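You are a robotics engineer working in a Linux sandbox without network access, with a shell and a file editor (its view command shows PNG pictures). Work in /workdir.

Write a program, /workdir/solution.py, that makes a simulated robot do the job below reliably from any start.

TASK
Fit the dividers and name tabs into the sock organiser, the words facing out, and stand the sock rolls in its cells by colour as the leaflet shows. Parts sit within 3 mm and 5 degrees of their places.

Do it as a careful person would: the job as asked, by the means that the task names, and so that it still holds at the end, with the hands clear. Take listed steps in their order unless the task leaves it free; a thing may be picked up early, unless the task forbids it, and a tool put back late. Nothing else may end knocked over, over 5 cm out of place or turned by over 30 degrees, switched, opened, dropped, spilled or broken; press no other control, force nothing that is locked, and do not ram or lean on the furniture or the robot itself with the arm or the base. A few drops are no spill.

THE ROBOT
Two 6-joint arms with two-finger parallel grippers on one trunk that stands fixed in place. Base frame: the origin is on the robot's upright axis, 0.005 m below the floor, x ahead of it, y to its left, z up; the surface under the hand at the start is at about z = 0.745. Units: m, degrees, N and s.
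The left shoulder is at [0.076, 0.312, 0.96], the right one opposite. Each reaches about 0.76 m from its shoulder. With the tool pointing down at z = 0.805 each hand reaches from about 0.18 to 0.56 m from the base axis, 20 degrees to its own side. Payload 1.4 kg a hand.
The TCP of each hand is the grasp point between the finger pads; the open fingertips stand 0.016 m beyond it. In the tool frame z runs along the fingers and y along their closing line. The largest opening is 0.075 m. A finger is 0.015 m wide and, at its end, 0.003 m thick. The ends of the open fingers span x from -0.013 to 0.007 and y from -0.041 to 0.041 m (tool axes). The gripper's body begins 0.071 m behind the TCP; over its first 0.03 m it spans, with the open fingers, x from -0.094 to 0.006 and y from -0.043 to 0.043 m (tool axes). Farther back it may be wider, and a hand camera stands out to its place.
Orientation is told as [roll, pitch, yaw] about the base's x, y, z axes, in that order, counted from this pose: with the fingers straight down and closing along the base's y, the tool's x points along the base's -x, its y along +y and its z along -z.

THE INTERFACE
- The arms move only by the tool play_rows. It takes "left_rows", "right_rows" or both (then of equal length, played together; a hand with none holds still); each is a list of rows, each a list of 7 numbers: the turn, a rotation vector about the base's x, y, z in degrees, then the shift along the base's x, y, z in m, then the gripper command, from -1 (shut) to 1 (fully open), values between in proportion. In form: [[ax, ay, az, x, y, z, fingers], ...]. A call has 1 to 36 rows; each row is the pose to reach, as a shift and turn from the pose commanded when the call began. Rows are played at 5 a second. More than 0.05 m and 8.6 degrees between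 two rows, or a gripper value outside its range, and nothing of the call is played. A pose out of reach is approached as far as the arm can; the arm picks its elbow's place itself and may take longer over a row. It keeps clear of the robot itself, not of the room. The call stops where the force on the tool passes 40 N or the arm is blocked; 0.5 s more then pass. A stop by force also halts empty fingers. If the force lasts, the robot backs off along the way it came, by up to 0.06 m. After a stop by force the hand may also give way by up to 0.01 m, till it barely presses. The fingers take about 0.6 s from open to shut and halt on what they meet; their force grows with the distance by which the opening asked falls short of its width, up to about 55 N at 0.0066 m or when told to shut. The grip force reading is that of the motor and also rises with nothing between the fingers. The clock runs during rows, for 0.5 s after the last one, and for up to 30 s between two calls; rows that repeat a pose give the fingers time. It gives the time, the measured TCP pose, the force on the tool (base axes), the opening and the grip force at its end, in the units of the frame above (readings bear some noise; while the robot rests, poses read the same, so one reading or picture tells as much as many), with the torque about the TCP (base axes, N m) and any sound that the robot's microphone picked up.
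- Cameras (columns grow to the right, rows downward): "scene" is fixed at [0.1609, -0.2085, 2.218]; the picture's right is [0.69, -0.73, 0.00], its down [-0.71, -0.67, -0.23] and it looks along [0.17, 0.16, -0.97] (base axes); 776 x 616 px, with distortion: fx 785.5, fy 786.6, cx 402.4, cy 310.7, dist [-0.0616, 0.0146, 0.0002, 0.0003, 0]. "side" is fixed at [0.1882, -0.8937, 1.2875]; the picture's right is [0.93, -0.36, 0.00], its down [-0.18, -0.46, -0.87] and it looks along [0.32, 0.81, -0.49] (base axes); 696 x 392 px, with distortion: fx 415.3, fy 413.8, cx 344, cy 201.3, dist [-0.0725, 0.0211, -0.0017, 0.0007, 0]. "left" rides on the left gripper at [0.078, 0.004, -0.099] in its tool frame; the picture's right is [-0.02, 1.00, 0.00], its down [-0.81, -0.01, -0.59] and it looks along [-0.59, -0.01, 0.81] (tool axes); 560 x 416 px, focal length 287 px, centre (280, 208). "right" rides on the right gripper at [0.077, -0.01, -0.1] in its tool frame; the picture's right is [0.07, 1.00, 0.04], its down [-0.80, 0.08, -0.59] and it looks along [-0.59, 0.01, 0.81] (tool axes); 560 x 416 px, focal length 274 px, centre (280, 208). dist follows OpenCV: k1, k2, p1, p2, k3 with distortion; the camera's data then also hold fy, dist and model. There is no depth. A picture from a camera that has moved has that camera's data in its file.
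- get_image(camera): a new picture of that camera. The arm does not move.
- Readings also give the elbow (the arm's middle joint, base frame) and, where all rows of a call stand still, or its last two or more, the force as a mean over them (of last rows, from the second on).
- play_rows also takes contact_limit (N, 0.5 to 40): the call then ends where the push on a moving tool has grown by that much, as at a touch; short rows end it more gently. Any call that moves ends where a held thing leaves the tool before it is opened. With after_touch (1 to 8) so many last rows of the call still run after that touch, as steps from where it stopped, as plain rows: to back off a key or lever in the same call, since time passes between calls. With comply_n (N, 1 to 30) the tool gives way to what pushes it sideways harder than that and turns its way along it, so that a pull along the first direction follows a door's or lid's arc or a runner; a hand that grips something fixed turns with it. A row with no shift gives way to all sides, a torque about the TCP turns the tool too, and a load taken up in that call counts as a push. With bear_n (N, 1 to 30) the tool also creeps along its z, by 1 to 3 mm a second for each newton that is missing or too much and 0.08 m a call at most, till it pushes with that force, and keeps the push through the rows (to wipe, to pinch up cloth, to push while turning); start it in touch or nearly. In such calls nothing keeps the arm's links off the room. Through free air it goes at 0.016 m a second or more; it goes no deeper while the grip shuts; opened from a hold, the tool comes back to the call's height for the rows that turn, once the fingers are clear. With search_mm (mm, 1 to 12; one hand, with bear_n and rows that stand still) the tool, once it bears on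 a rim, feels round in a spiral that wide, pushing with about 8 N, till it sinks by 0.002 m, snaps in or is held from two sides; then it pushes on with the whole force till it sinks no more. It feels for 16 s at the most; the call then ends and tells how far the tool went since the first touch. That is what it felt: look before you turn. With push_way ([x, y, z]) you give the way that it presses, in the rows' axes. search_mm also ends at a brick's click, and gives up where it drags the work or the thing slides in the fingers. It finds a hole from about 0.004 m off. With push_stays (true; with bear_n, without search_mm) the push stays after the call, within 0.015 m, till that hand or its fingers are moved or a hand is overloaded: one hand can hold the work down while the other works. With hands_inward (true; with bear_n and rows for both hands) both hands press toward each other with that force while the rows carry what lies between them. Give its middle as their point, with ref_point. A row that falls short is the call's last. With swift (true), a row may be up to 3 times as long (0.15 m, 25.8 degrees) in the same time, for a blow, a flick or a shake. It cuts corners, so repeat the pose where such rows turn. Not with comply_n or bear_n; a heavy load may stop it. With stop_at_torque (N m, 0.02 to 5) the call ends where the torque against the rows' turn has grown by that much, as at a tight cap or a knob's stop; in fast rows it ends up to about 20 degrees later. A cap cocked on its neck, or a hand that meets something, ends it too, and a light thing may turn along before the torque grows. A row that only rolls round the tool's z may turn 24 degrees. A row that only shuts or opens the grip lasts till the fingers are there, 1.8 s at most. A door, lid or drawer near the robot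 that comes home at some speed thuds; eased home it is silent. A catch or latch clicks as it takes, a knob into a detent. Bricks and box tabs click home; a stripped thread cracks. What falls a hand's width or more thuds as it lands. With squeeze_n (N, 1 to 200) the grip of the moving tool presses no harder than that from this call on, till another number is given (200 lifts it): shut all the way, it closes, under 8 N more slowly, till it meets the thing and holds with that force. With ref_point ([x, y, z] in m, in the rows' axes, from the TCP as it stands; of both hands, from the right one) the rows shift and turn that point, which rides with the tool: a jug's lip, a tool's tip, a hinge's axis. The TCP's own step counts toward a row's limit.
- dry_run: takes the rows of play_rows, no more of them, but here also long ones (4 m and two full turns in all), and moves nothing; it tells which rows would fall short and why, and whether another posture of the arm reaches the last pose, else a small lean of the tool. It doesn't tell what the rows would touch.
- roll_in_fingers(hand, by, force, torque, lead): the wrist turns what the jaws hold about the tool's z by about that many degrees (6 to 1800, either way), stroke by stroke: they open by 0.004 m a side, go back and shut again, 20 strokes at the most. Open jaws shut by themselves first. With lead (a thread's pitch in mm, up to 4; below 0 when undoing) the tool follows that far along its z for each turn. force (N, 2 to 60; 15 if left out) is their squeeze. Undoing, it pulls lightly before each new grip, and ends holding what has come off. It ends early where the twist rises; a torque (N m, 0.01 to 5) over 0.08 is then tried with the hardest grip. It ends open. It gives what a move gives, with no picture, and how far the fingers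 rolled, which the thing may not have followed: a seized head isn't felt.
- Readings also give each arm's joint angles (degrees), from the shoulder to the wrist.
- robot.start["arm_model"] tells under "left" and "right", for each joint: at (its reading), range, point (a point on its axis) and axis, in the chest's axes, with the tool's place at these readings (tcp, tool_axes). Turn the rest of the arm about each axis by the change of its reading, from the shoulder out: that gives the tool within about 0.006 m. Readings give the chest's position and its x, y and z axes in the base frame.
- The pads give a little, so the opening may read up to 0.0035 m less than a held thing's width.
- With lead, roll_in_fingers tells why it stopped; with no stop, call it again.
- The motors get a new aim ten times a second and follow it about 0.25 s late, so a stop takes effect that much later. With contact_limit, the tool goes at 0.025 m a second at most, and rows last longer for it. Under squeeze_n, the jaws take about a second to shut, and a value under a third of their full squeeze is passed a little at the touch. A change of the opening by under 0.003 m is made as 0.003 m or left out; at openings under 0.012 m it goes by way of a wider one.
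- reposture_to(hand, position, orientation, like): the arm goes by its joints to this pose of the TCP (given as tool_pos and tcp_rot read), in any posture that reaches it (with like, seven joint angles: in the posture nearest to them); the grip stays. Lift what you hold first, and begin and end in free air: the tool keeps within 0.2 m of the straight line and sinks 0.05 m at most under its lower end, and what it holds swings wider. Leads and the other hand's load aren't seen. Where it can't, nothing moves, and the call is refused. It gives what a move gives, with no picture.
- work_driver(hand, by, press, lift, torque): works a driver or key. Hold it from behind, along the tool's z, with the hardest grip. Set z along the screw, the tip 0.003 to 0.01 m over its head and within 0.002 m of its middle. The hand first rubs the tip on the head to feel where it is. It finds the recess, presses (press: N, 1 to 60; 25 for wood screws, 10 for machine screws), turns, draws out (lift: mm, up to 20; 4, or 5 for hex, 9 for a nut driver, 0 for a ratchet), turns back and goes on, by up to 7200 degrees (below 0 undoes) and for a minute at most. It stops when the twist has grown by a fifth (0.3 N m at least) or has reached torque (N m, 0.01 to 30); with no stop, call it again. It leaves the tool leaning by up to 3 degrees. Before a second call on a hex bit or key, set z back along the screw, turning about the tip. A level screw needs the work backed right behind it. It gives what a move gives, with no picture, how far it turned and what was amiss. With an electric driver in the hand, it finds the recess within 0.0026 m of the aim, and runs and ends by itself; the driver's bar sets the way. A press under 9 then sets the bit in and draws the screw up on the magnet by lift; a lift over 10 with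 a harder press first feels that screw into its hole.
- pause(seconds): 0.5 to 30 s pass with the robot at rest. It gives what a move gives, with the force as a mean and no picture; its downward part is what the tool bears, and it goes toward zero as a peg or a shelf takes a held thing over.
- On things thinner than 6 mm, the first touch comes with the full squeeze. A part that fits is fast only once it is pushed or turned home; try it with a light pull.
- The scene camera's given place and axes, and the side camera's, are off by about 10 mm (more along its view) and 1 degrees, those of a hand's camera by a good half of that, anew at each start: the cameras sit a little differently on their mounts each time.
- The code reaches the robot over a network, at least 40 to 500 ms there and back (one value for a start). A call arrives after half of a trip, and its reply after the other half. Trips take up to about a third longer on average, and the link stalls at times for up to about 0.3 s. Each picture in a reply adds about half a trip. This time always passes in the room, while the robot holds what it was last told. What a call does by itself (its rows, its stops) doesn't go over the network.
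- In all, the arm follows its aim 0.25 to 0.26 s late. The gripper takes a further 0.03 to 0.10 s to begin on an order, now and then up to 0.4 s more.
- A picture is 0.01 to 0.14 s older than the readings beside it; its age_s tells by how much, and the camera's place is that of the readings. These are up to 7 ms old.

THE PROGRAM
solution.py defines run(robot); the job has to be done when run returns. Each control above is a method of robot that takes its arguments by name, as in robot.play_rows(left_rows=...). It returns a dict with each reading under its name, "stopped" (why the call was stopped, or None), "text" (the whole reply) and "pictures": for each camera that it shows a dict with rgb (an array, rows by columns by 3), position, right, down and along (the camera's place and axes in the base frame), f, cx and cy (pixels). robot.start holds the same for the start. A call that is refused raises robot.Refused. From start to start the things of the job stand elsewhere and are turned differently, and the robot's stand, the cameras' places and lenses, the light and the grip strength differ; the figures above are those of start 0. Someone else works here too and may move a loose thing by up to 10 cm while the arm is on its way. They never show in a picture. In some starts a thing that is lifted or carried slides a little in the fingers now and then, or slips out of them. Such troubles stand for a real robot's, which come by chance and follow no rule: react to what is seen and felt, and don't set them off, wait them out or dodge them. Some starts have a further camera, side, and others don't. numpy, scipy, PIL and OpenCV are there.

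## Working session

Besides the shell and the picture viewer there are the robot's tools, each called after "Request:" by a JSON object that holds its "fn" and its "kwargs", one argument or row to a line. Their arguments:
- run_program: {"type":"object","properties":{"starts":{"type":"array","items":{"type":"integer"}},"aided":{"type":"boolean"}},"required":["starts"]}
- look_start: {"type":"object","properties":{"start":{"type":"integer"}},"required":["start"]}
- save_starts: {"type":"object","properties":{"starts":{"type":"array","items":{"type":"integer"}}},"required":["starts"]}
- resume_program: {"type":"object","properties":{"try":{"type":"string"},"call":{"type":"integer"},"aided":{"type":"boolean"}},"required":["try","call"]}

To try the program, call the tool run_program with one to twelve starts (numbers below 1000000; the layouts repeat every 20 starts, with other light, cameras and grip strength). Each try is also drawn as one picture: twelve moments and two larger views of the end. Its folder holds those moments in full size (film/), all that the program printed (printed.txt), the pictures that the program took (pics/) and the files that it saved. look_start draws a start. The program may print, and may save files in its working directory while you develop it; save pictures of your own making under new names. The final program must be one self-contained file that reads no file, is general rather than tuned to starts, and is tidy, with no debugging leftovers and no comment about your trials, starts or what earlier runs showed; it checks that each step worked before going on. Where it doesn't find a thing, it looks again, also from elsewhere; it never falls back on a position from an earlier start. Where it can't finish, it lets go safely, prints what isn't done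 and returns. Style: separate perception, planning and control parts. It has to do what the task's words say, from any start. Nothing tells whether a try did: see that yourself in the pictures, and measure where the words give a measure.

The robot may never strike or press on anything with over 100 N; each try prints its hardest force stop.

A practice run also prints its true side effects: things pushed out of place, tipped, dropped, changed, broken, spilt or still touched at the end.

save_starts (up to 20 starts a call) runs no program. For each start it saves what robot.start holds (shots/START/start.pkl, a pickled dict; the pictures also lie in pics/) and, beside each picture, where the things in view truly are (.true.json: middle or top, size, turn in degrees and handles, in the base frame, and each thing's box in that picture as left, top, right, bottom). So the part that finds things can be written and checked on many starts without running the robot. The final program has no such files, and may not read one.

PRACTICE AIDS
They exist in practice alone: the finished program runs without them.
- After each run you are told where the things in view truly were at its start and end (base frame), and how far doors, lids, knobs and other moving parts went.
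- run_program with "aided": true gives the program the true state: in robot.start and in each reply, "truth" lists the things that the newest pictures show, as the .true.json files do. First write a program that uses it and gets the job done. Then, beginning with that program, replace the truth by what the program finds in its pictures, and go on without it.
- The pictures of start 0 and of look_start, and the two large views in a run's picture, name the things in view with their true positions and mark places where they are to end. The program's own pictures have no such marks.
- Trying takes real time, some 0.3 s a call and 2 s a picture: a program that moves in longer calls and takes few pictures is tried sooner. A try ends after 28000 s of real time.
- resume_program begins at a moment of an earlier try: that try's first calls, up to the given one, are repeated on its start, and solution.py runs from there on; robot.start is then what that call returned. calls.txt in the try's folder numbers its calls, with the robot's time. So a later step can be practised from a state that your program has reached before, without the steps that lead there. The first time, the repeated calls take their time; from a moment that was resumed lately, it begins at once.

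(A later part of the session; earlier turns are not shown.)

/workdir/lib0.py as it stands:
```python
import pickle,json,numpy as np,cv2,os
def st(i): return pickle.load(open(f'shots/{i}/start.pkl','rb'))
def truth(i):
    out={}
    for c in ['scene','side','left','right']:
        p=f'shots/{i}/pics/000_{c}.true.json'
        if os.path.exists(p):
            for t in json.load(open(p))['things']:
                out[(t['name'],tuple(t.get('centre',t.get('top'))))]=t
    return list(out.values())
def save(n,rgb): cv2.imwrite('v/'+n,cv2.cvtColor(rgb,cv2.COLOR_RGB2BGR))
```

View /workdir/v/sc0.png

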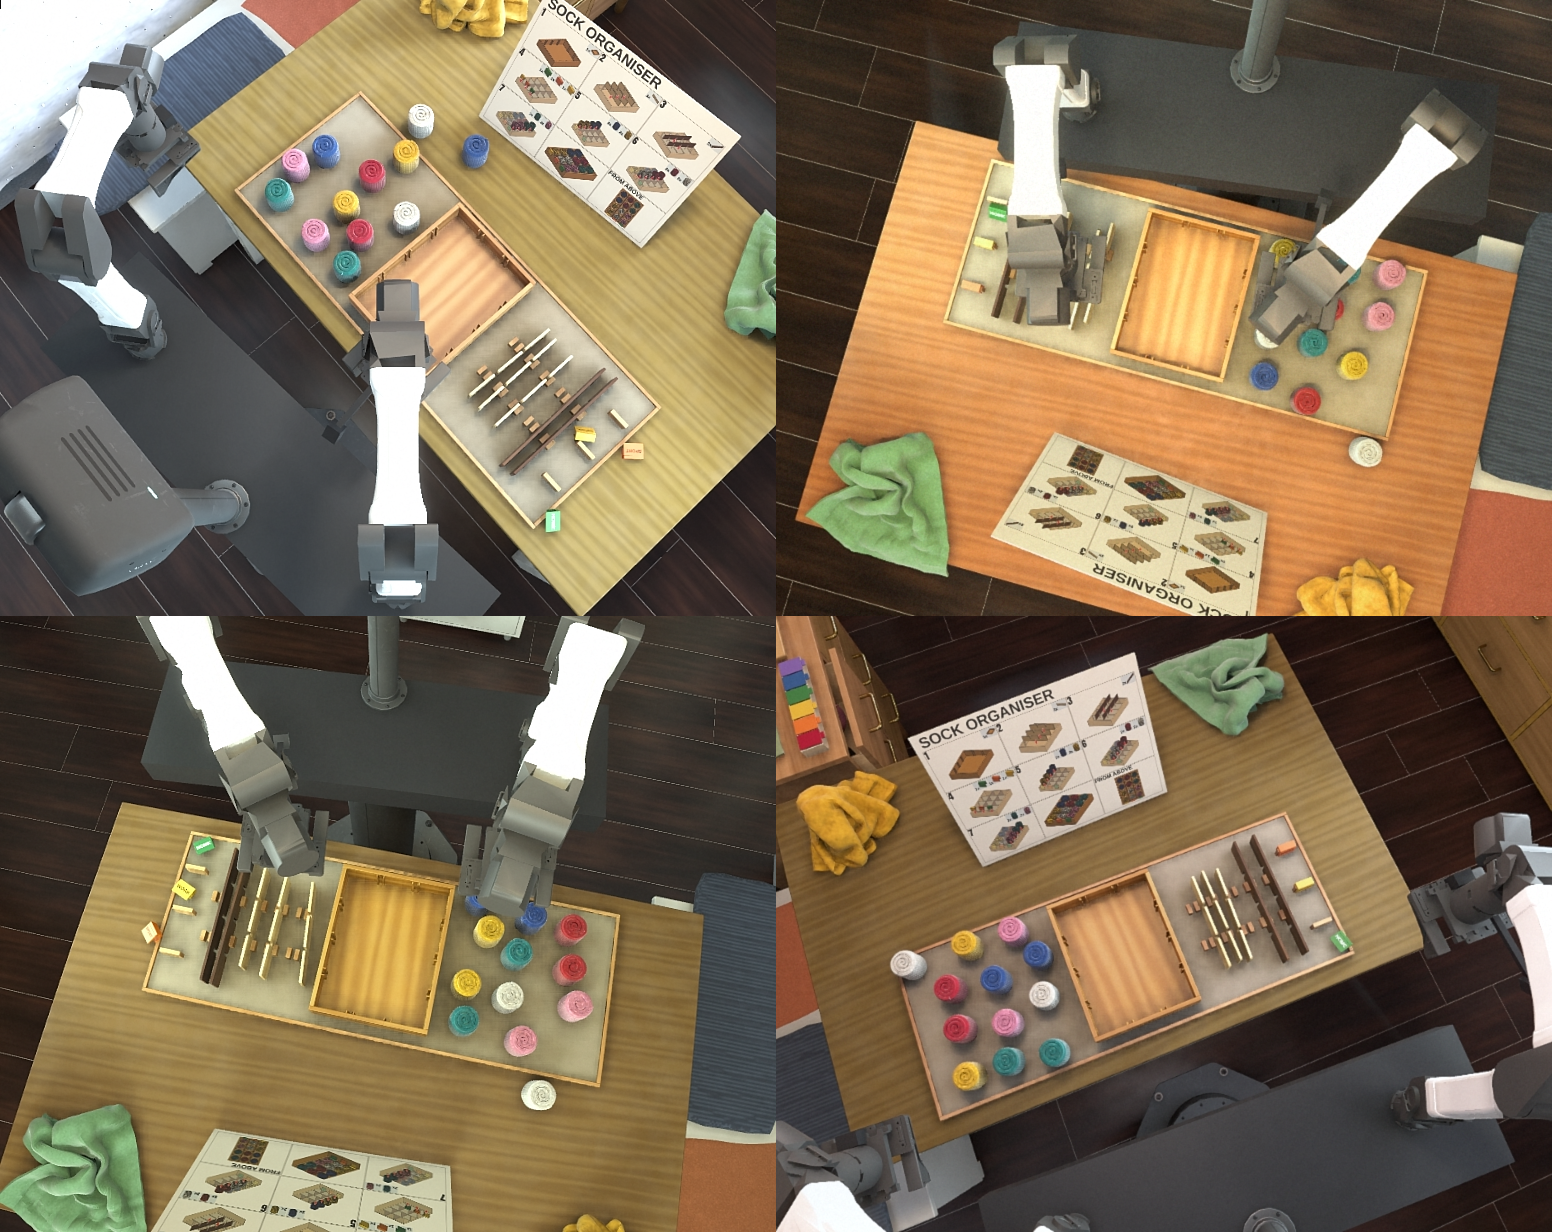

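```bash
cd /workdir; grep -v -e "sock roll" v/truth.txt | tail -n +71 | sed -e 's/\[0.036, 0.015, 0.028\]//; s/\[0.193, 0.005, 0.044\]//; s/\[0.26, 0.005, 0.044\]//; s/\[0.212, 0.279, 0.052\]//; s/ \[\]$//; s/ name tab//; s/ divider//' | sed -e "s/'right.*'side'/side/; s/'right.*//" ; echo; grep "sock roll" v/truth.txt | awk '{gsub(/[\[,\]]/,""); if ($4>0.64 || $11!=0) print}'
```

```text
--- 7 {'scene': ((616, 776), 579.6, [0.1666, 0.1108, 1.8308]), side: ((392, 696), 432.0, [0.4166, -0.8964, 1.2143])}
   sock organiser [0.454, 0.019, 0.768]  -90.0 0 [0.742, 0.794]
   short [0.454, -0.146, 0.764]  180.0 0 [0.742, 0.786]
   short [0.453, -0.188, 0.764]  180.0 0 [0.742, 0.786]
   short [0.453, -0.23, 0.764]  180.0 0 [0.742, 0.786]
   long [0.453, -0.272, 0.764]  180.0 0 [0.742, 0.786]
   long [0.453, -0.314, 0.764]  -180.0 0 [0.742, 0.786]
   yellow [0.453, -0.371, 0.76]  -90.0 0 [0.746, 0.774]
   orange [0.559, -0.336, 0.749]  -13.0 90 [0.742, 0.756]
   green [0.393, -0.423, 0.749]  -37.0 71 [0.733, 0.765]
--- 8 {'scene': ((616, 776), 661.1, [0.5948, 0.065, 1.8356]), side: ((392, 696), 471.7, [-0.0283, -0.7185, 1.0879])}
   sock organiser [0.448, 0.055, 0.773]  -96.0 0 [0.747, 0.799]
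   short [0.432, -0.11, 0.769]  174.0 0 [0.747, 0.791]
   short [0.428, -0.151, 0.769]  174.0 0 [0.747, 0.791]
   short [0.424, -0.193, 0.769]  174.0 0 [0.747, 0.791]
   long [0.419, -0.235, 0.769]  174.0 0 [0.747, 0.791]
   long [0.415, -0.277, 0.769]  174.0 0 [0.747, 0.791]
   yellow [0.371, -0.316, 0.754]  84.0 90 [0.747, 0.761]
   orange [0.517, -0.396, 0.755]  -93.0 89 [0.74, 0.769]
   green [0.262, -0.323, 0.756]  89.0 72 [0.744, 0.768]
--- 9 {'scene': ((616, 776), 569.1, [0.3958, -0.1622, 1.8036]), side: ((392, 696), 477.7, [0.2381, -0.8276, 1.1165])}
   sock organiser [0.454, 0.033, 0.765]  -83.0 0 [0.739, 0.791]
   short [0.488, -0.113, 0.761]  -174.0 0 [0.739, 0.783]
   short [0.479, -0.172, 0.761]  -173.0 0 [0.739, 0.783]
   short [0.484, -0.214, 0.761]  -173.0 0 [0.739, 0.783]
   long [0.493, -0.273, 0.761]  -176.0 0 [0.739, 0.783]
   long [0.494, -0.297, 0.761]  -173.0 0 [0.739, 0.783]
   yellow [0.517, -0.393, 0.752]  69.0 90 [0.744, 0.759]
   orange [0.585, -0.344, 0.757]  -83.0 0 [0.743, 0.771]
   green [0.455, -0.371, 0.747]  -143.0 90 [0.739, 0.754]
--- 10 {'scene': ((616, 776), 788.8, [0.131, 0.5022, 2.2023]), side: ((392, 696), 482.1, [-0.0326, 0.954, 1.2365])}
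   sock organiser [0.406, 0.105, 0.777]  -84.0 0 [0.751, 0.803]
   short [0.426, -0.044, 0.773]  -174.0 0 [0.751, 0.795]
   short [0.428, -0.101, 0.773]  -174.0 0 [0.751, 0.795]
   short [0.433, -0.143, 0.773]  -174.0 0 [0.751, 0.795]
   long [0.437, -0.185, 0.773]  -174.0 0 [0.751, 0.795]
   long [0.442, -0.226, 0.773]  -174.0 0 [0.751, 0.795]
   yellow [0.405, -0.342, 0.759]  84.0 89 [0.745, 0.773]
   orange [0.528, -0.373, 0.759]  157.0 180 [0.745, 0.773]
   green [0.316, -0.304, 0.758]  102.0 90 [0.751, 0.766]
--- 11 {'scene': ((616, 776), 612.5, [0.1992, -0.0042, 1.8512]), side: ((392, 696), 443.7, [0.6328, -0.9397, 1.1874])}
   sock organiser [0.522, 0.022, 0.765]  -88.0 0 [0.739, 0.791]
   short [0.527, -0.143, 0.761]  -178.0 0 [0.739, 0.783]
   short [0.528, -0.185, 0.761]  -178.0 0 [0.739, 0.783]
   short [0.518, -0.243, 0.761]  -179.0 0 [0.739, 0.783]
   long [0.531, -0.269, 0.761]  -178.0 0 [0.739, 0.783]
   long [0.532, -0.311, 0.761]  -179.0 0 [0.739, 0.783]
   yellow [0.475, -0.467, 0.74]  146.0 90 [0.733, 0.748]
   orange [0.619, -0.365, 0.757]  -88.0 0 [0.743, 0.771]
   green [0.389, -0.399, 0.751]  180.0 90 [0.744, 0.759]
--- 12 {'scene': ((616, 776), 542.7, [0.3655, -0.2783, 1.794]), side: ((392, 696), 476.7, [1.1933, -0.3639, 1.2623])}
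   sock organiser [0.428, 0.078, 0.763]  -92.0 0 [0.737, 0.789]
   short [0.424, -0.087, 0.759]  178.0 0 [0.737, 0.781]
   short [0.423, -0.129, 0.759]  178.0 0 [0.737, 0.781]
   short [0.422, -0.171, 0.759]  178.0 0 [0.737, 0.781]
   long [0.421, -0.213, 0.759]  178.0 0 [0.737, 0.781]
   long [0.419, -0.238, 0.759]  177.0 0 [0.737, 0.781]
   yellow [0.434, -0.342, 0.751]  40.0 47 [0.732, 0.769]
   orange [0.503, -0.314, 0.755]  -92.0 0 [0.741, 0.769]
   green [0.331, -0.376, 0.739]  -144.0 90 [0.731, 0.746]
--- 13 {'scene': ((616, 776), 504.3, [0.2642, -0.0782, 1.8409]), side: ((392, 696), 501.6, [-0.0755, -1.0768, 1.302])}
   sock organiser [0.451, 0.021, 0.78]  -90.0 0 [0.754, 0.806]
   short [0.442, -0.158, 0.776]  -180.0 0 [0.754, 0.798]
   short [0.437, -0.204, 0.776]  -178.0 0 [0.754, 0.798]
   short [0.452, -0.228, 0.776]  -180.0 0 [0.754, 0.798]
   long [0.453, -0.27, 0.776]  -180.0 0 [0.754, 0.798]
   long [0.453, -0.312, 0.776]  1.0 0 [0.754, 0.798]
   yellow [0.475, -0.387, 0.766]  70.0 37 [0.747, 0.784]
   orange [0.519, -0.34, 0.763]  -152.0 31 [0.747, 0.779]
   green [0.32, -0.383, 0.763]  -155.0 74 [0.752, 0.774]
--- 14 {'scene': ((616, 776), 577.0, [0.2714, -0.2825, 1.8431]), side: ((392, 696), 479.9, [0.2844, -0.9841, 1.0985])}
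   sock organiser [0.417, -0.045, 0.774]  -84.0 0 [0.748, 0.8]
   short [0.435, -0.191, 0.77]  -177.0 0 [0.748, 0.792]
   short [0.439, -0.25, 0.77]  -174.0 0 [0.748, 0.792]
   short [0.447, -0.275, 0.77]  -173.0 0 [0.748, 0.792]
   long [0.447, -0.334, 0.77]  -174.0 0 [0.748, 0.792]
   long [0.455, -0.359, 0.77]  -175.0 0 [0.748, 0.792]
   yellow [0.48, -0.476, 0.749]  -174.0 90 [0.742, 0.757]
   orange [0.554, -0.377, 0.755]  -10.0 90 [0.748, 0.763]
   green [0.388, -0.479, 0.762]  -29.0 22 [0.744, 0.78]
--- 15 {'scene': ((616, 776), 788.8, [0.1314, -0.0952, 2.1707]), side: ((392, 696), 482.4, [0.367, 0.8999, 1.2449])}
   sock organiser [0.431, 0.019, 0.766]  -92.0 0 [0.74, 0.792]
   short [0.424, -0.146, 0.762]  178.0 0 [0.74, 0.784]
   short [0.418, -0.207, 0.762]  178.0 0 [0.74, 0.784]
   short [0.42, -0.23, 0.762]  178.0 0 [0.74, 0.784]
   long [0.419, -0.272, 0.762]  178.0 0 [0.74, 0.784]
   long [0.417, -0.314, 0.762]  178.0 0 [0.74, 0.784]
   yellow [0.425, -0.344, 0.753]  157.0 4 [0.739, 0.768]
   orange [0.5, -0.374, 0.758]  -92.0 0 [0.744, 0.772]
   green [0.301, -0.413, 0.741]  178.0 90 [0.734, 0.749]
--- 16 {'scene': ((616, 776), 804.6, [0.6796, 0.2679, 2.0944]), side: ((392, 696), 482.1, [-0.049, -1.1203, 1.3703])}
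   sock organiser [0.394, -0.014, 0.768]  -92.0 0 [0.742, 0.794]
   short [0.388, -0.178, 0.764]  178.0 0 [0.742, 0.786]
   short [0.387, -0.22, 0.764]  178.0 0 [0.742, 0.786]
   short [0.386, -0.262, 0.764]  178.0 0 [0.742, 0.786]
   long [0.384, -0.304, 0.764]  178.0 0 [0.742, 0.786]
   long [0.383, -0.346, 0.764]  178.0 0 [0.742, 0.786]
   yellow [0.383, -0.454, 0.744]  174.0 90 [0.736, 0.751]
   orange [0.447, -0.45, 0.755]  35.0 21 [0.735, 0.775]
   green [0.296, -0.401, 0.76]  -92.0 0 [0.746, 0.774]
--- 17 {'scene': ((616, 776), 643.3, [0.6662, 0.315, 1.7899]), side: ((392, 696), 516.8, [-0.0157, 0.8067, 1.1544])}
   sock organiser [0.427, 0.074, 0.773]  -92.0 0 [0.747, 0.799]
   short [0.415, -0.107, 0.769]  178.0 0 [0.747, 0.791]
   short [0.421, -0.133, 0.769]  178.0 0 [0.747, 0.791]
   short [0.419, -0.175, 0.769]  178.0 0 [0.747, 0.791]
   long [0.418, -0.217, 0.769]  178.0 0 [0.747, 0.791]
   long [0.417, -0.259, 0.769]  178.0 0 [0.747, 0.791]
   yellow [0.415, -0.316, 0.765]  -92.0 0 [0.751, 0.779]
   orange [0.493, -0.347, 0.765]  -3.0 9 [0.749, 0.78]
   green [0.367, -0.291, 0.754]  -48.0 90 [0.747, 0.761]
--- 18 {'scene': ((616, 776), 624.7, [0.2568, 0.0823, 1.8705]), side: ((392, 696), 469.8, [0.3291, 0.9228, 1.2787])}
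   sock organiser [0.499, 0.021, 0.772]  -88.0 0 [0.746, 0.798]
   short [0.505, -0.144, 0.768]  3.0 0 [0.746, 0.79]
   short [0.507, -0.186, 0.768]  -178.0 0 [0.746, 0.79]
   short [0.508, -0.228, 0.768]  -178.0 0 [0.746, 0.79]
   long [0.509, -0.27, 0.768]  -178.0 0 [0.746, 0.79]
   long [0.511, -0.312, 0.768]  -178.0 0 [0.746, 0.79]
   yellow [0.541, -0.4, 0.759]  -157.0 90 [0.751, 0.766]
   orange [0.584, -0.385, 0.762]  -56.0 12 [0.745, 0.78]
   green [0.384, -0.37, 0.754]  -23.0 90 [0.746, 0.761]
--- 19 {'scene': ((616, 776), 731.1, [0.1809, 0.4595, 2.1404]), side: ((392, 696), 496.7, [-0.1252, 0.7348, 1.2479])}
   sock organiser [0.48, 0.064, 0.768]  -91.0 0 [0.742, 0.794]
   short [0.484, -0.083, 0.764]  174.0 0 [0.742, 0.786]
   short [0.474, -0.143, 0.764]  179.0 0 [0.742, 0.786]
   short [0.473, -0.185, 0.764]  179.0 0 [0.742, 0.786]
   long [0.479, -0.245, 0.764]  179.0 0 [0.742, 0.786]
   long [0.471, -0.269, 0.764]  179.0 0 [0.742, 0.786]
   yellow [0.47, -0.326, 0.76]  -91.0 0 [0.746, 0.774]
   orange [0.519, -0.391, 0.744]  -34.0 90 [0.736, 0.751]
   green [0.425, -0.326, 0.75]  -106.0 90 [0.742, 0.757]

   yellow sock roll 0.65 0.223 0.782 0.051 0.051 0.062 -21.0 0 0.751 0.813 
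   blue sock roll 0.753 0.133 0.776 0.051 0.051 0.062 -50.0 0 0.745 0.807 
   white sock roll 0.728 0.255 0.776 0.051 0.051 0.062 84.0 0 0.745 0.807 
   white sock roll 0.66 0.368 0.766 0.051 0.051 0.062 11.0 0 0.735 0.797 
   blue sock roll 0.643 0.167 0.78 0.051 0.051 0.062 -39.0 0 0.749 0.811 
   white sock roll 0.751 0.388 0.774 0.051 0.051 0.062 125.0 0 0.743 0.805 
   white sock roll 0.734 0.324 0.763 0.051 0.051 0.062 100.0 0 0.732 0.794 
   blue sock roll 0.685 0.197 0.772 0.051 0.051 0.062 43.0 0 0.741 0.803 
   white sock roll 0.706 0.409 0.764 0.051 0.051 0.062 -129.0 0 0.733 0.795 
   white sock roll 0.641 0.4 0.782 0.051 0.051 0.062 104.0 8 0.747 0.817 
   white sock roll 0.569 0.361 0.775 0.051 0.051 0.062 160.0 8 0.74 0.811 
   white sock roll 0.682 0.408 0.767 0.051 0.051 0.062 9.0 0 0.736 0.798 
```

View /workdir/v/sc1.png

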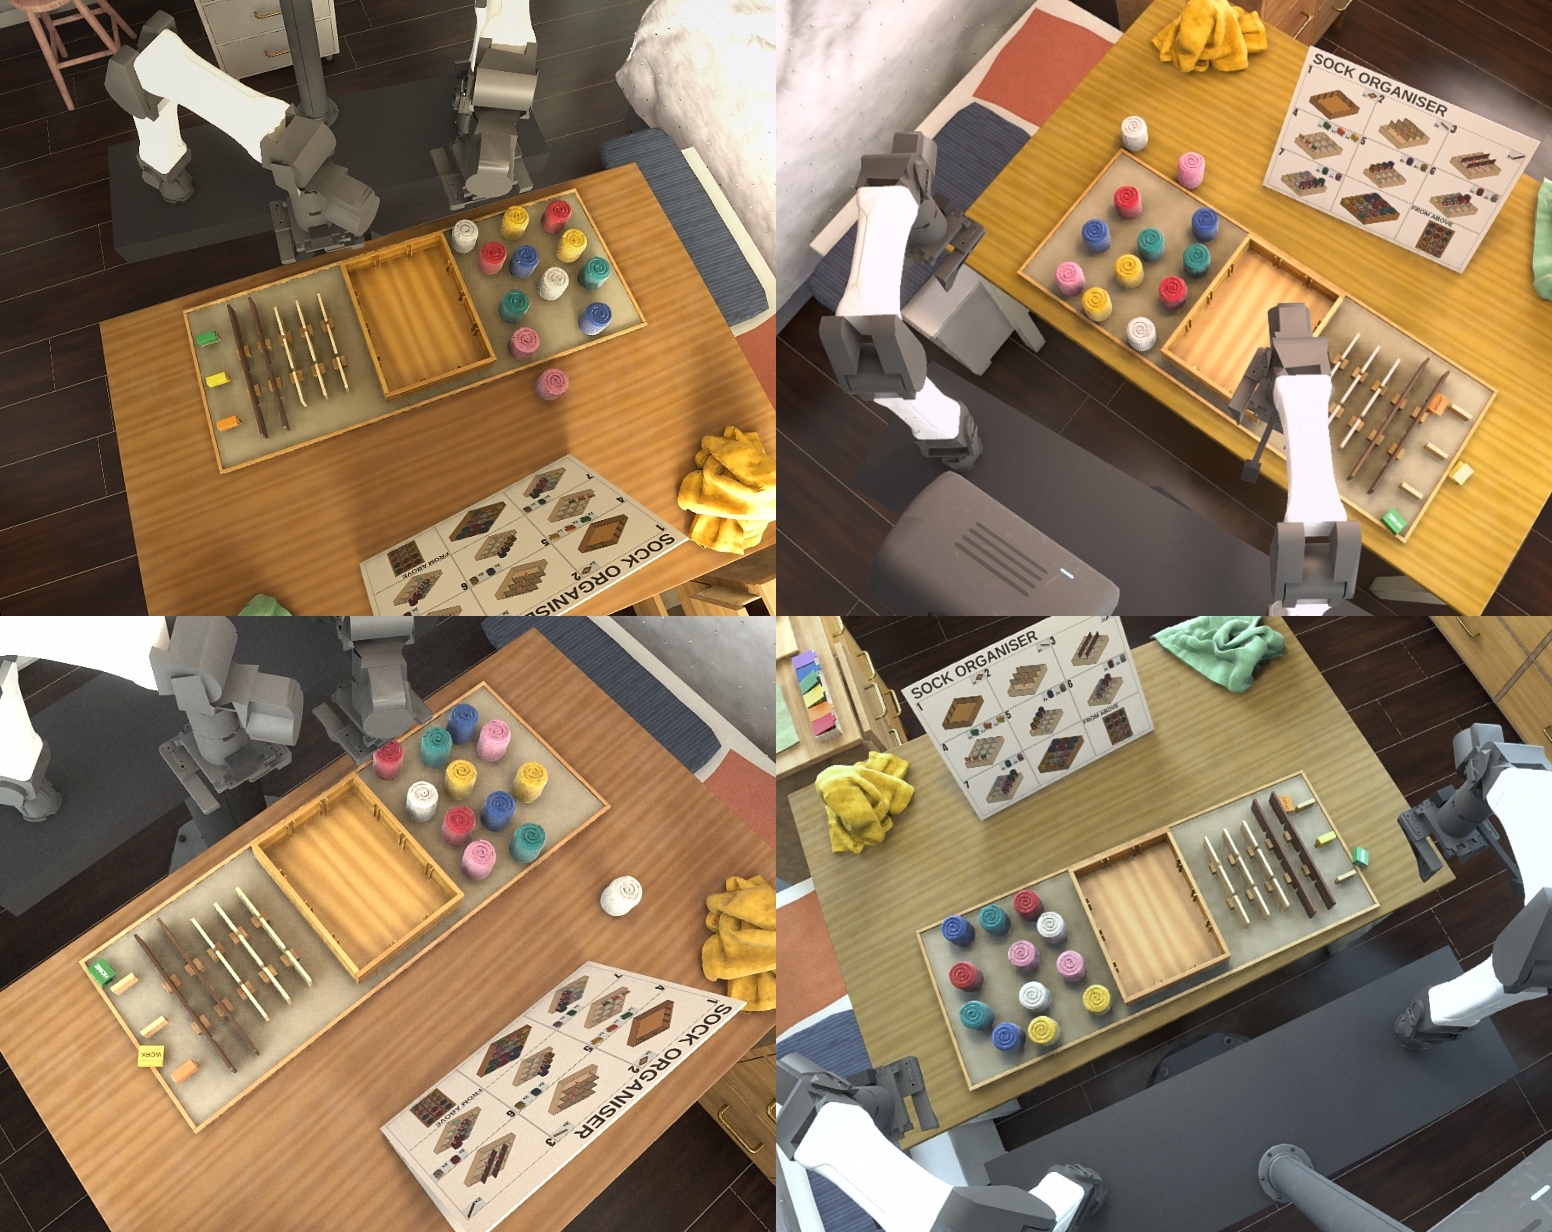

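```bash
cd /workdir; cat > kin0.py <<'E'
import numpy as np
from scipy.spatial.transform import Rotation as Rot
def rv(v): return Rot.from_rotvec(v).as_matrix()
def logm(R): return Rot.from_matrix(R).as_rotvec()
R0=np.diag([-1.,1,-1])
def rpy(r,p,y): return Rot.from_euler('xyz',[r,p,y],degrees=True).as_matrix()@R0
def to_rpy(R): return Rot.from_matrix(R@R0).as_euler('xyz',degrees=True)
IDX=[0,1,3,4,5,6]
class Kin:
    def __init__(s,start,side):
        m=start['arm_model'][side]
        s.C=np.array(start['chest axes']).T; s.c=np.array(start['chest position'])
        s.q0=np.radians(m['at'])[IDX]; s.lim=np.radians(m['range'])[IDX]
        s.pt=np.array(m['point'])[IDX]@s.C.T+s.c; s.ax=np.array(m['axis'])[IDX]@s.C.T
        s.ax/=np.linalg.norm(s.ax,axis=1)[:,None]
        s.p0=s.C@np.array(m['tcp'])+s.c; s.R0=Rot.from_matrix(s.C@np.array(m['tool_axes']).T).as_matrix()
    def fk(s,q,full=False):
        R=np.eye(3);t=np.zeros(3);P=[];A=[]
        for i in range(6):
            P.append(R@s.pt[i]+t);A.append(R@s.ax[i])
            Ri=rv(s.ax[i]*(q[i]-s.q0[i])); t=t+R@(s.pt[i]-Ri@s.pt[i]); R=R@Ri
        p=R@s.p0+t
        if full: return p,R@s.R0,np.array(P),np.array(A)
        return p,R@s.R0
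    def ik(s,p,R,q=None,n=60):
        q=(s.q0 if q is None else q).copy()
        for _ in range(n):
            pp,RR,P,A=s.fk(q,True)
            e=np.r_[p-pp,0.2*logm(R@RR.T)]
            if np.linalg.norm(e)<1e-5: break
            J=np.vstack([np.cross(A,pp-P).T,0.2*A.T])
            dq=np.linalg.solve(J.T@J+1e-5*np.eye(6),J.T@e)
            dq*=min(1,0.3/np.abs(dq).max())
            q=np.clip(q+dq,s.lim[:,0],s.lim[:,1])
        return q,np.linalg.norm(e)
E
python3 -c "
from lib0 import *
from kin0 import *
np.set_printoptions(precision=4,suppress=True,linewidth=150)
for i in (0,1):
  d=st(i)
  for side in ('left','right'):
    k=Kin(d,side)
    p,R,P,A=k.fk(np.radians([0,0,90,90,90,0.]),True)
    print(side,p,R.ravel());print(np.hstack([P,A]))
k=Kin(d,'right')
for yaw in (0,45,90,-90):
  for pitch in (0,-15,-30,-45,-60):
    ok=[x for x in np.arange(0.15,0.9,0.01) if k.ik(np.array([x,-0.3,0.77]),rv([0,np.radians(pitch),0])@rpy(0,0,yaw))[1]<1e-4]
    print(yaw,pitch,round(min(ok),2),round(max(ok),2))
"
```

```text
left [0.2812 0.3    1.0437] [-1.      0.0003  0.0001  0.0003  1.      0.0001 -0.0001  0.0001 -1.    ]
[[ 0.0602  0.3001  0.9191  0.      0.     -1.    ]
 [ 0.0803  0.3     0.96    0.0004  1.      0.    ]
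 [ 0.0803  0.3001  1.224   0.0004  1.     -0.    ]
 [ 0.3252  0.2999  1.284   0.0004  1.     -0.    ]
 [ 0.3647  0.2999  1.21    1.     -0.0005  0.0001]
 [ 0.3252  0.2999  1.1747 -0.0001 -0.0001  1.    ]]
right [ 0.281  -0.3     1.0437] [-1.      0.0005 -0.      0.0005  1.      0.      0.      0.     -1.    ]
[[ 0.06   -0.2999  0.9191  0.      0.      1.    ]
 [ 0.08   -0.2999  0.96    0.0005  1.      0.    ]
 [ 0.08   -0.2999  1.224   0.0005  1.      0.    ]
 [ 0.325  -0.3001  1.284   0.0005  1.      0.    ]
 [ 0.3645 -0.3001  1.21   -1.      0.0005  0.0001]
 [ 0.3249 -0.3     1.1747 -0.      0.0001 -1.    ]]
left [0.281  0.3    1.0438] [-1.     -0.0001 -0.     -0.0001  1.     -0.      0.     -0.     -1.    ]
[[ 0.06    0.3     0.9192  0.      0.     -1.    ]
 [ 0.08    0.3     0.9601 -0.0001  1.      0.    ]
 [ 0.0801  0.3     1.2241 -0.0001  1.      0.    ]
 [ 0.3251  0.3     1.2841 -0.0001  1.      0.    ]
 [ 0.3645  0.3001  1.2102  1.      0.0001 -0.    ]
 [ 0.325   0.3     1.1748  0.      0.      1.    ]]
right [ 0.281  -0.3     1.0437] [-1.      0.     -0.0001  0.      1.     -0.      0.0001 -0.     -1.    ]
[[ 0.06   -0.3     0.9192  0.      0.      1.    ]
 [ 0.08   -0.3     0.9601 -0.      1.      0.    ]
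 [ 0.08   -0.3     1.2241 -0.      1.      0.    ]
 [ 0.325  -0.3     1.2841 -0.      1.     -0.    ]
 [ 0.3645 -0.3     1.21   -1.     -0.      0.0001]
 [ 0.325  -0.3     1.1748 -0.0001 -0.     -1.    ]]
0 0 0.15 0.54
0 -15 0.17 0.61
0 -30 0.24 0.67
0 -45 0.31 0.73
0 -60 0.37 0.78
45 0 0.15 0.56
45 -15 0.18 0.62
45 -30 0.25 0.68
45 -45 0.31 0.74
45 -60 0.15 0.78
90 0 0.15 0.59
90 -15 0.21 0.65
90 -30 0.28 0.71
90 -45 0.33 0.76
90 -60 0.15 0.79
-90 0 0.15 0.59
-90 -15 0.21 0.65
-90 -30 0.28 0.71
-90 -45 0.33 0.76
-90 -60 0.15 0.79
```

```bash
cd /workdir; cat > ex_base.py <<'E'
import time,pickle,cv2
np.set_printoptions(precision=4,suppress=True,linewidth=160)
class Rob:
    def __init__(s,robot):
        s.r=robot; s.last=robot.start; s.grip={'left':1.,'right':1.}; s.log=[]
    def pose(s,h): return np.array(s.last[h+'_tool_pos']),rpy(*s.last[h+'_tcp_rot'])
    def rel(s,h,dp,dr=np.zeros(3),grip=None,step=0.03,hold=0,**kw):
        if grip is not None: s.grip[h]=grip
        dp=np.array(dp,float);dr=np.array(dr,float)
        n=max(1,int(np.ceil(max(np.linalg.norm(dp)/step,np.degrees(np.linalg.norm(dr))/6))))
        rows=[[*(np.degrees(dr)*k/n).tolist(),*(dp*k/n).tolist(),s.grip[h]] for k in range(1,n+1)]
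        rows+=[rows[-1]]*hold
        s.last=s.r.play_rows(**{h+'_rows':rows},**kw); return s.last
    def goto(s,h,p,R,it=1,**kw):
        for _ in range(it):
            p0,Rr=s.pose(h); r=s.rel(h,np.array(p)-p0,logm(R@Rr.T),**kw)
            p0,Rr=s.pose(h); print(h,'err',(p0-p)*1000,np.degrees(logm(Rr@R.T)),r['stopped'],r[h+'_force'],list(r['pictures']))
        return r
    def shot(s,cam,name):
        r=s.r.get_image(camera=cam); s.log.append((name,cam,r,{k:v for k,v in s.last.items() if k!='pictures'})); return r
    def save(s): pickle.dump(s.log,open('log.pkl','wb'))
E
cat > ex1.py <<'E'
def run(robot):
    b=Rob(robot)
    print(robot.start.get('truth'))
    r=b.goto('right',[0.35,-0.3,1.0],rpy(0,0,0),it=2); print(r['text']); print(r.keys())
    r=b.shot('scene','sc'); print(r['text']); print(r.keys())
    b.goto('right',[0.55,-0.1,1.0],rpy(0,-30,0),it=2); b.shot('right','leaf1')
    b.goto('right',[0.68,-0.1,1.0],rpy(0,-45,0),it=2); b.shot('right','leaf2')
    b.goto('right',[0.72,-0.15,0.9],rpy(0,-50,0),it=2); b.shot('right','leaf3')
    b.goto('right',[0.7,-0.03,0.95],rpy(0,-55,0),it=2); b.shot('right','leaf4')
    b.goto('right',[0.45,-0.01,0.92],rpy(0,0,0),it=2); b.shot('right','org1')
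    b.goto('right',[0.40,-0.01,0.85],rpy(0,0,0),it=2); b.shot('right','org2')
    b.goto('right',[0.45,0.02,0.87],rpy(0,0,84),it=2); b.shot('right','org3')
    b.goto('right',[0.45,-0.2,0.87],rpy(0,0,84),it=2); b.shot('right','div1')
    b.goto('right',[0.45,-0.35,0.85],rpy(0,0,84),it=2); b.shot('right','div2')
    b.goto('right',[0.45,-0.25,0.87],rpy(0,0,0),it=2); b.shot('right','div3')
    b.goto('right',[0.50,-0.42,0.82],rpy(0,0,0),it=2); b.shot('right','tab1')
    b.goto('right',[0.35,-0.43,0.81],rpy(0,0,0),it=2); b.shot('right','tab2')
    b.goto('right',[0.45,-0.2,0.85],rpy(0,0,-90),it=2); b.shot('right','div4')
    print(robot.dry_run(right_rows=[[0,0,0,0.3,0,0,1]]))
    b.save()
E
cat kin0.py ex_base.py ex1.py > solution.py
```

```text
(no output)
```

Request:
{"fn": "run_program", "kwargs": {
  "starts": [0],
  "aided": true
}}

```text
start 0: the program ran to its end; ended at 41 s after 43 calls; force stops 0; side effects: none; picture: runs/003_start0/film.png
truly, at the start (base frame, m): sock organiser middle [0.494, -0.01, 0.777], turned -96.0 degrees; short divider middle [0.477, -0.191, 0.773], turned 172.0 degrees; short divider middle [0.472, -0.216, 0.773], turned 174.0 degrees; short divider middle [0.468, -0.258, 0.773], turned 174.0 degrees; long divider middle [0.457, -0.316, 0.773], turned 174.0 degrees; long divider middle [0.458, -0.341, 0.773], turned 174.0 degrees; yellow name tab middle [0.476, -0.379, 0.76], turned 125.0 degrees; orange name tab middle [0.513, -0.466, 0.752], turned 131.0 degrees; green name tab middle [0.318, -0.434, 0.76], turned -137.0 degrees; yellow sock roll middle [0.496, 0.238, 0.782], turned -129.0 degrees; yellow sock roll middle [0.65, 0.223, 0.782], turned -21.0 degrees; blue sock roll middle [0.753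, 0.133, 0.776], turned -50.0 degrees; blue sock roll middle [0.552, 0.347, 0.782], turned 170.0 degrees; white sock roll middle [0.556, 0.137, 0.782], turned 81.0 degrees; white sock roll middle [0.728, 0.255, 0.776], turned 84.0 degrees; red sock roll middle [0.575, 0.244, 0.782], turned 92.0 degrees
truly, at the end (base frame, m): sock organiser middle [0.494, -0.01, 0.777], turned -96.0 degrees; short divider middle [0.477, -0.191, 0.773], turned 172.0 degrees; short divider middle [0.472, -0.216, 0.773], turned 174.0 degrees; short divider middle [0.468, -0.258, 0.773], turned 174.0 degrees; long divider middle [0.457, -0.316, 0.773], turned 174.0 degrees; long divider middle [0.458, -0.341, 0.773], turned 174.0 degrees; yellow name tab middle [0.476, -0.379, 0.76], turned 125.0 degrees; orange name tab middle [0.513, -0.466, 0.752], turned 131.0 degrees; green name tab middle [0.318, -0.434, 0.76], turned -137.0 degrees; yellow sock roll middle [0.496, 0.238, 0.782], turned -129.0 degrees; yellow sock roll middle [0.65, 0.223, 0.782], turned -21.0 degrees; blue sock roll middle [0.753, 0.133, 0.776], turned -50.0 degrees; blue sock roll middle [0.552, 0.347, 0.782], turned 170.0 degrees; white sock roll middle [0.556, 0.137, 0.782], turned 81.0 degrees; white sock roll middle [0.728, 0.255, 0.776], turned 84.0 degrees; red sock roll middle [0.575, 0.244, 0.782], turned 92.0 degrees
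s end (1 is at the shoulder); short by 0.177 m and 0.0 degrees; no clear posture reaches the last pose from here)', 'truth': [{'name': 'sock organiser', 'centre': [0.494, -0.01, 0.777], 'size': [0.212, 0.279, 0.052], 'yaw': -96.0, 'tilt': 0, 'foot_top_z': [0.751, 0.803]}, {'name': 'short divider', 'centre': [0.477, -0.191, 0.773], 'size': [0.193, 0.005, 0.044], 'yaw': 172.0, 'tilt': 0, 'foot_top_z': [0.751, 0.795]}, {'name': 'short divider', 'centre': [0.472, -0.216, 0.773], 'size': [0.193, 0.005, 0.044], 'yaw': 174.0, 'tilt': 0, 'foot_top_z': [0.751, 0.795]}, {'name': 'short divider', 'centre': [0.468, -0.258, 0.773], 'size': [0.193, 0.005, 0.044], 'yaw': 174.0, 'tilt': 0, 'foot_top_z': [0.751, 0.795]}, {'name': 'long divider', 'centre': [0.457, -0.316, 0.773], 'size': [0.26, 0.005, 0.044], 'yaw': 174.0, 'tilt': 0, 'foot_top_z': [0.751, 0.795]}, {'name': 'long divider', 'centre': [0.458, -0.341, 0.773], 'size': [0.26, 0.005, 0.044], 'yaw': 174.0, 'tilt': 0, 'foot_top_z': [0.751, 0.795]}, {'name': 'yellow name tab', 'centre': [0.476, -0.379, 0.76], 'size': [0.036, 0.015, 0.028], 'yaw': 125.0, 'tilt': 31, 'foot_top_z': [0.744, 0.776]}, {'name': 'orange name tab', 'centre': [0.513, -0.466, 0.752], 'size': [0.036, 0.015, 0.028], 'yaw': 131.0, 'tilt': 90, 'foot_top_z': [0.745, 0.76]}, {'name': 'green name tab', 'centre': [0.318, -0.434, 0.76], 'size': [0.036, 0.015, 0.028], 'yaw': -137.0, 'tilt': 103, 'foot_top_z': [0.745, 0.775]}, {'name': 'yellow sock roll', 'centre': [0.496, 0.238, 0.782], 'size': [0.051, 0.051, 0.062], 'yaw': -129.0, 'tilt': 0, 'foot_top_z': [0.751, 0.813]}, {'name': 'yellow sock roll', 'centre': [0.65, 0.223, 0.782], 'size': [0.051, 0.051, 0.062], 'yaw': -21.0, 'tilt': 0, 'foot_top_z': [0.751, 0.813]}, {'name': 'blue sock roll', 'centre': [0.753, 0.133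, 0.776], 'size': [0.051, 0.051, 0.062], 'yaw': -50.0, 'tilt': 0, 'foot_top_z': [0.745, 0.807]}, {'name': 'blue sock roll', 'centre': [0.552, 0.347, 0.782], 'size': [0.051, 0.051, 0.062], 'yaw': 170.0, 'tilt': 0, 'foot_top_z': [0.751, 0.813]}, {'name': 'white sock roll', 'centre': [0.556, 0.137, 0.782], 'size': [0.051, 0.051, 0.062], 'yaw': 81.0, 'tilt': 0, 'foot_top_z': [0.751, 0.813]}, {'name': 'white sock roll', 'centre': [0.728, 0.255, 0.776], 'size': [0.051, 0.051, 0.062], 'yaw': 84.0, 'tilt': 0, 'foot_top_z': [0.745, 0.807]}, {'name': 'red sock roll', 'centre': [0.575, 0.244, 0.782], 'size': [0.051, 0.051, 0.062], 'yaw': 92.0, 'tilt': 0, 'foot_top_z': [0.751, 0.813]}], 'pictures': {}}
```

```bash
cd /workdir; ls runs/003_start0 runs/003_start0/pics runs/003_start0/film; cut -c1-330 runs/003_start0/printed.txt; head -5 runs/003_start0/calls.txt | cut -c1-200
```

```text
runs/003_start0:
calls.txt
film
film.png
log.pkl
pics
printed.txt
solution.py

runs/003_start0/film:
00_0s.png
01_3s.png
02_3s.png
03_8s.png
04_14s.png
05_20s.png
06_20s.png
07_25s.png
08_31s.png
09_36s.png
10_36s.png
11_41s.png

runs/003_start0/pics:
000_left.json
000_left.png
000_right.json
000_right.png
000_scene.json
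000_scene.png
000_side.json
000_side.png
003_scene.json
003_scene.png
006_right.json
006_right.png
010_right.json
010_right.png
013_right.json
013_right.png
016_right.json
016_right.png
020_right.json
020_right.png
023_right.json
023_right.png
027_right.json
027_right.png
030_right.json
030_right.png
034_right.json
034_right.png
038_right.json
038_right.png
041_right.json
041_right.png
045_right.json
045_right.png
048_right.json
048_right.png
[{'name': 'sock organiser', 'centre': [0.494, -0.01, 0.777], 'size': [0.212, 0.279, 0.052], 'yaw': -96.0, 'tilt': 0, 'foot_top_z': [0.751, 0.803]}, {'name': 'short divider', 'centre': [0.477, -0.191, 0.773], 'size': [0.193, 0.005, 0.044], 'yaw': 172.0, 'tilt': 0, 'foot_top_z': [0.751, 0.795]}, {'name': 'short divider', 'centre':
right err [-0.4 -1.7  0.4] [-0.1997  0.3002 -0.0995] None [-2.7, 0.6, -0.7] []
right err [-0.2 -0.5  0.6] [-0.1     0.2     0.0002] None [0.9, -0.4, 0.4] []
t: 2.9
left_tool_pos: [0.257, 0.473, 0.9773]
left_tcp_rot: [1.1, -0.1, 0.0]
left_force: [0.0, 0.1, -0.8]
left_wrist_torque: [-0.03, 0.0, 0.01]
left_width: 0.075
left_finger_force: 0.1
left_joint angles: [-35.2, 4.7, 0.0, 100.3, 74.3, 90.9, -35.2]
left_elbow: [0.094, 0.3241, 1.2229]
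right_tool_pos: [0.3498, -0.3005, 1.0006]
right_tcp_rot: [-0.1, 0.2, 0.0]
right_force: [0.9, -0.4, 0.4]
right_wrist_torque: [-0.05, -0.01, 0.02]
right_width: 0.075
right_finger_force: 0.0
right_joint angles: [0.0, 14.0, 0.0, 84.2, 82.0, 90.1, 0.0]
right_elbow: [0.144, -0.3001, 1.216]
right joints allow a turn about the tool's z of: [120.0, -120.0]
chest position: [0.0001, 0.0001, 0.96]
chest axes: [[1.0, 0.0, 0.0], [0.0, 1.0, 0.0], [0.0, 0.0, 1.0]]
dict_keys(['stopped', 'text', 't', 'left_tool_pos', 'left_tcp_rot', 'left_force', 'left_wrist_torque', 'left_width', 'left_finger_force', 'left_joint angles', 'left_elbow', 'right_tool_pos', 'right_tcp_rot', 'right_force', 'right_wrist_torque', 'right_width', 'right_finger_force', 'right_joint angles', 'right_elbow', "right join
taken
dict_keys(['stopped', 'text', 'taken', 'truth', 'pictures'])
right err [ 0.3 -0.7  1.9] [ 0.5161 -0.8009  0.1036] None [9.2, 4.8, 3.8] []
right err [-0.3  1.9 -0.4] [ 0.0003 -0.1     0.3   ] None [-0.3, -0.8, 0.0] []
right err [-114.4    3.9   -2.6] [-0.1238 12.9997  0.3359] None [-2.3, -0.9, -0.8] []
right err [-107.5    2.8    9.4] [ 0.7304 10.5973  0.1769] None [-2.3, 0.1, 1.8] []
right err [-28.7   7.1  -3.5] [-1.1134  5.0929 -0.4796] None [-0.2, 0.1, -0.6] []
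right err [-16.4   4.5   6.1] [-0.3999  1.8986 -0.0532] None [-0.2, 0.3, 1.1] []
right err [  0.  -97.5 -48.1] [-0.3446  6.5982  0.2067] None [-0.9, -0.4, -0.7] []
right err [ -2.2 -79.7 -37.5] [-0.4557  4.8972  0.1437] None [5.1, 0.9, -1.9] []
right err [182.2 -75.8   1.6] [ -0.0629 -38.2001   0.0629] None [-1.8, -0.9, -0.3] []
right err [161.1 -69.5  -5.6] [ -0.1645 -33.9001   0.0379] None [-2.5, -2.0, -0.9] []
right err [3.6 0.8 1.8] [-0.3997 -0.3003  0.099 ] None [-3.5, -2.8, -0.8] []
right err [-2.  -0.1 -0.8] [ 0.0009  0.5    -0.2   ] None [6.6, 5.1, 0.0] []
right err [-27.9 -17.  -11.7] [  0.4669   0.2131 -45.1987] None [2.9, 2.8, -0.5] []
right err [-25.4 -16.   -7.3] [  1.0506  -0.1909 -41.9962] None [-5.5, -4.3, -1.1] []
right err [-2.5  1.9 -4.8] [-0.3345  0.6388 -0.1021] None [4.7, 3.2, 0.1] []
right err [-1.4 -0.3 -1.4] [-0.2783  0.2293  0.3995] None [-1.9, -1.6, -0.8] []
right err [ 3.6 -1.3  6.1] [-0.0732 -0.6962  0.    ] None [6.3, 0.1, 0.4] []
right err [-0.2  0.2  0.9] [-0.1202 -0.1886  0.1002] None [1.6, -0.6, 2.0] []
right err [-1.  -0.8 -1.3] [ 0.4986 -0.8009 -0.1965] None [-1.1, -1.1, 0.1] []
right err [-0.4  0.2  1.2] [-0.1     0.2     0.0002] None [-4.2, -0.8, -1.3] []
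right err [0.4 0.6 0. ] [-0.3     0.1     0.0003] None [-8.1, 2.9, 0.2] []
right err [0.9 0.2 0.4] [ 0.1998 -0.2002 -0.0997] None [3.4, -0.1, 0.1] []
right err [-1.1 -0.3 -2.1] [ 0.2005  0.2997 -0.2005] None [4.4, -1.3, -1.9] []
right err [-0.6  0.  -1.1] [-0.0005  0.3     0.2   ] None [1.0, -0.3, -1.2] []
right err [ 0.2 -0.9  0.9] [-0.2996 -0.101   0.4003] None [-3.7, -1.2, 0.1] []
right err [ 0.2 -0.4  0.8] [-0.1 -0.  -0. ] None [-1.9, -0.1, -0.3] []
{'stopped': None, 'text': 'right hand would fall short: row 1 (row 1: joint 4 at its end (1 is at the shoulder); short by 0.177 m and 0.0 degrees; no clear posture reaches the last pose from here)', 'right hand would fall short': 'row 1 (row 1: joint 4 at its end (1 is at the shoulder); short by 0.177 m and 0.0 degrees; no clear
1 2.2 s play_rows
2 2.9 s play_rows
3 3.0 s get_image
4 5.6 s play_rows
5 6.3 s play_rows
```

View /workdir/runs/003_start0/film.png

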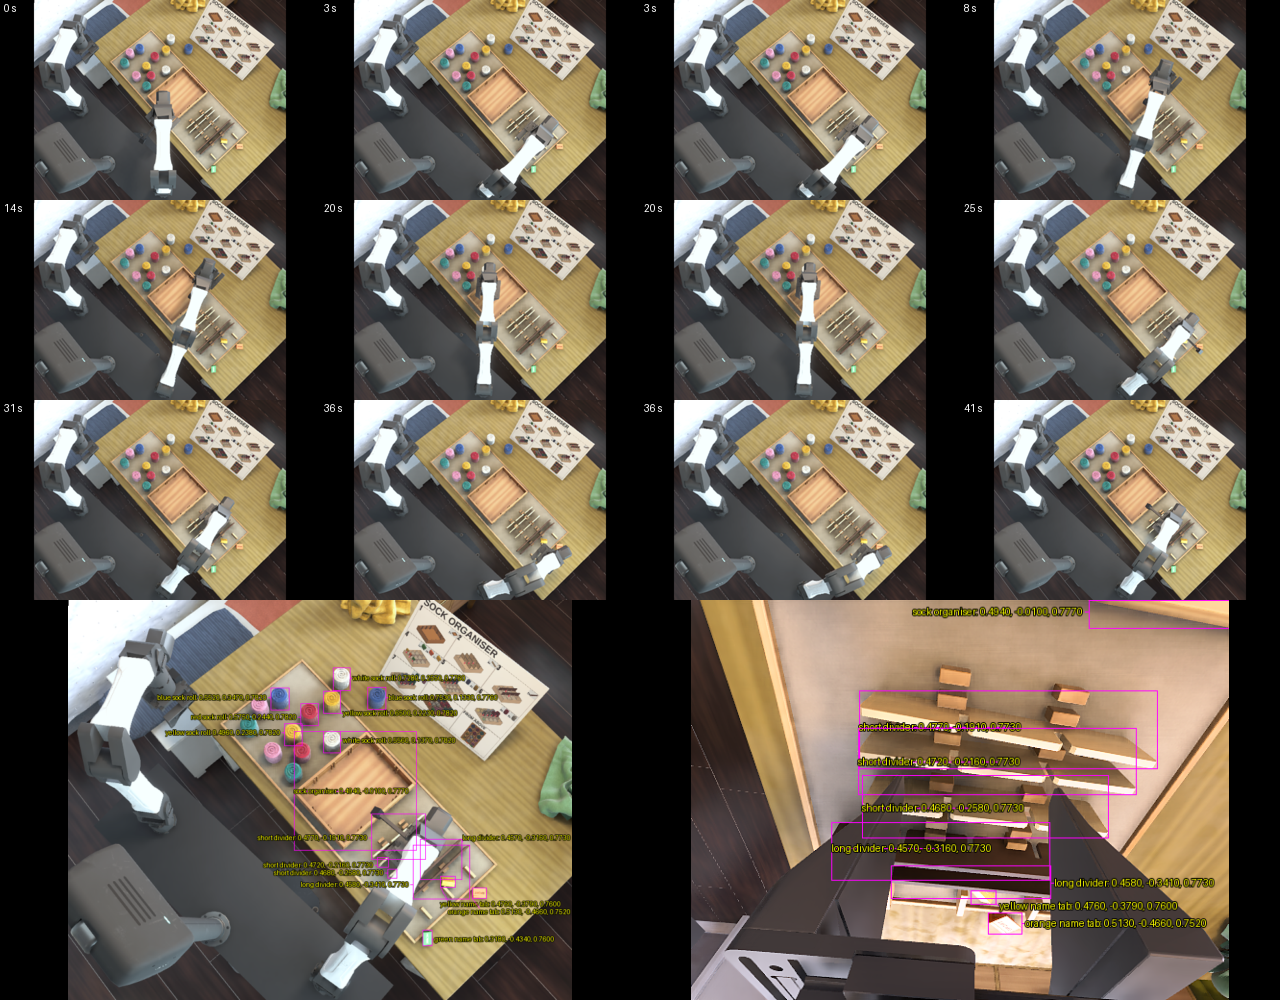

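```bash
cd /workdir; cat >> lib0.py <<'E'
def grid(ims,n=2):
    ims=list(ims)
    h=max(i.shape[0] for i in ims);w=max(i.shape[1] for i in ims)
    ims=[cv2.copyMakeBorder(np.ascontiguousarray(i),0,h-i.shape[0],0,w-i.shape[1],cv2.BORDER_CONSTANT) for i in ims]
    while len(ims)%n: ims.append(np.zeros_like(ims[0]))
    return np.vstack([np.hstack(ims[i:i+n]) for i in range(0,len(ims),n)])
def up(im,k): return cv2.resize(im,None,fx=k,fy=k,interpolation=cv2.INTER_CUBIC if k>1 else cv2.INTER_AREA)
def runlog(r):
    import glob
    return pickle.load(open(glob.glob(f'runs/{r}*/log.pkl')[0],'rb'))
np.set_printoptions(precision=4,suppress=True,linewidth=170)
E
python3 -c "
from lib0 import *
L={n:r['pictures'][c]['rgb'] for n,c,r,_ in runlog('003')}
save('a.png',grid([up(L[k][::-1,::-1],1.4) for k in ['leaf1','leaf2','leaf3','leaf4']]))
save('b.png',grid([up(L[k],1.4) for k in ['org2','org3','div1','div2']]))
save('c.png',grid([up(L[k],1.4) for k in ['div3','div4','tab1','tab2']]))
"
```

```text
(no output)
```

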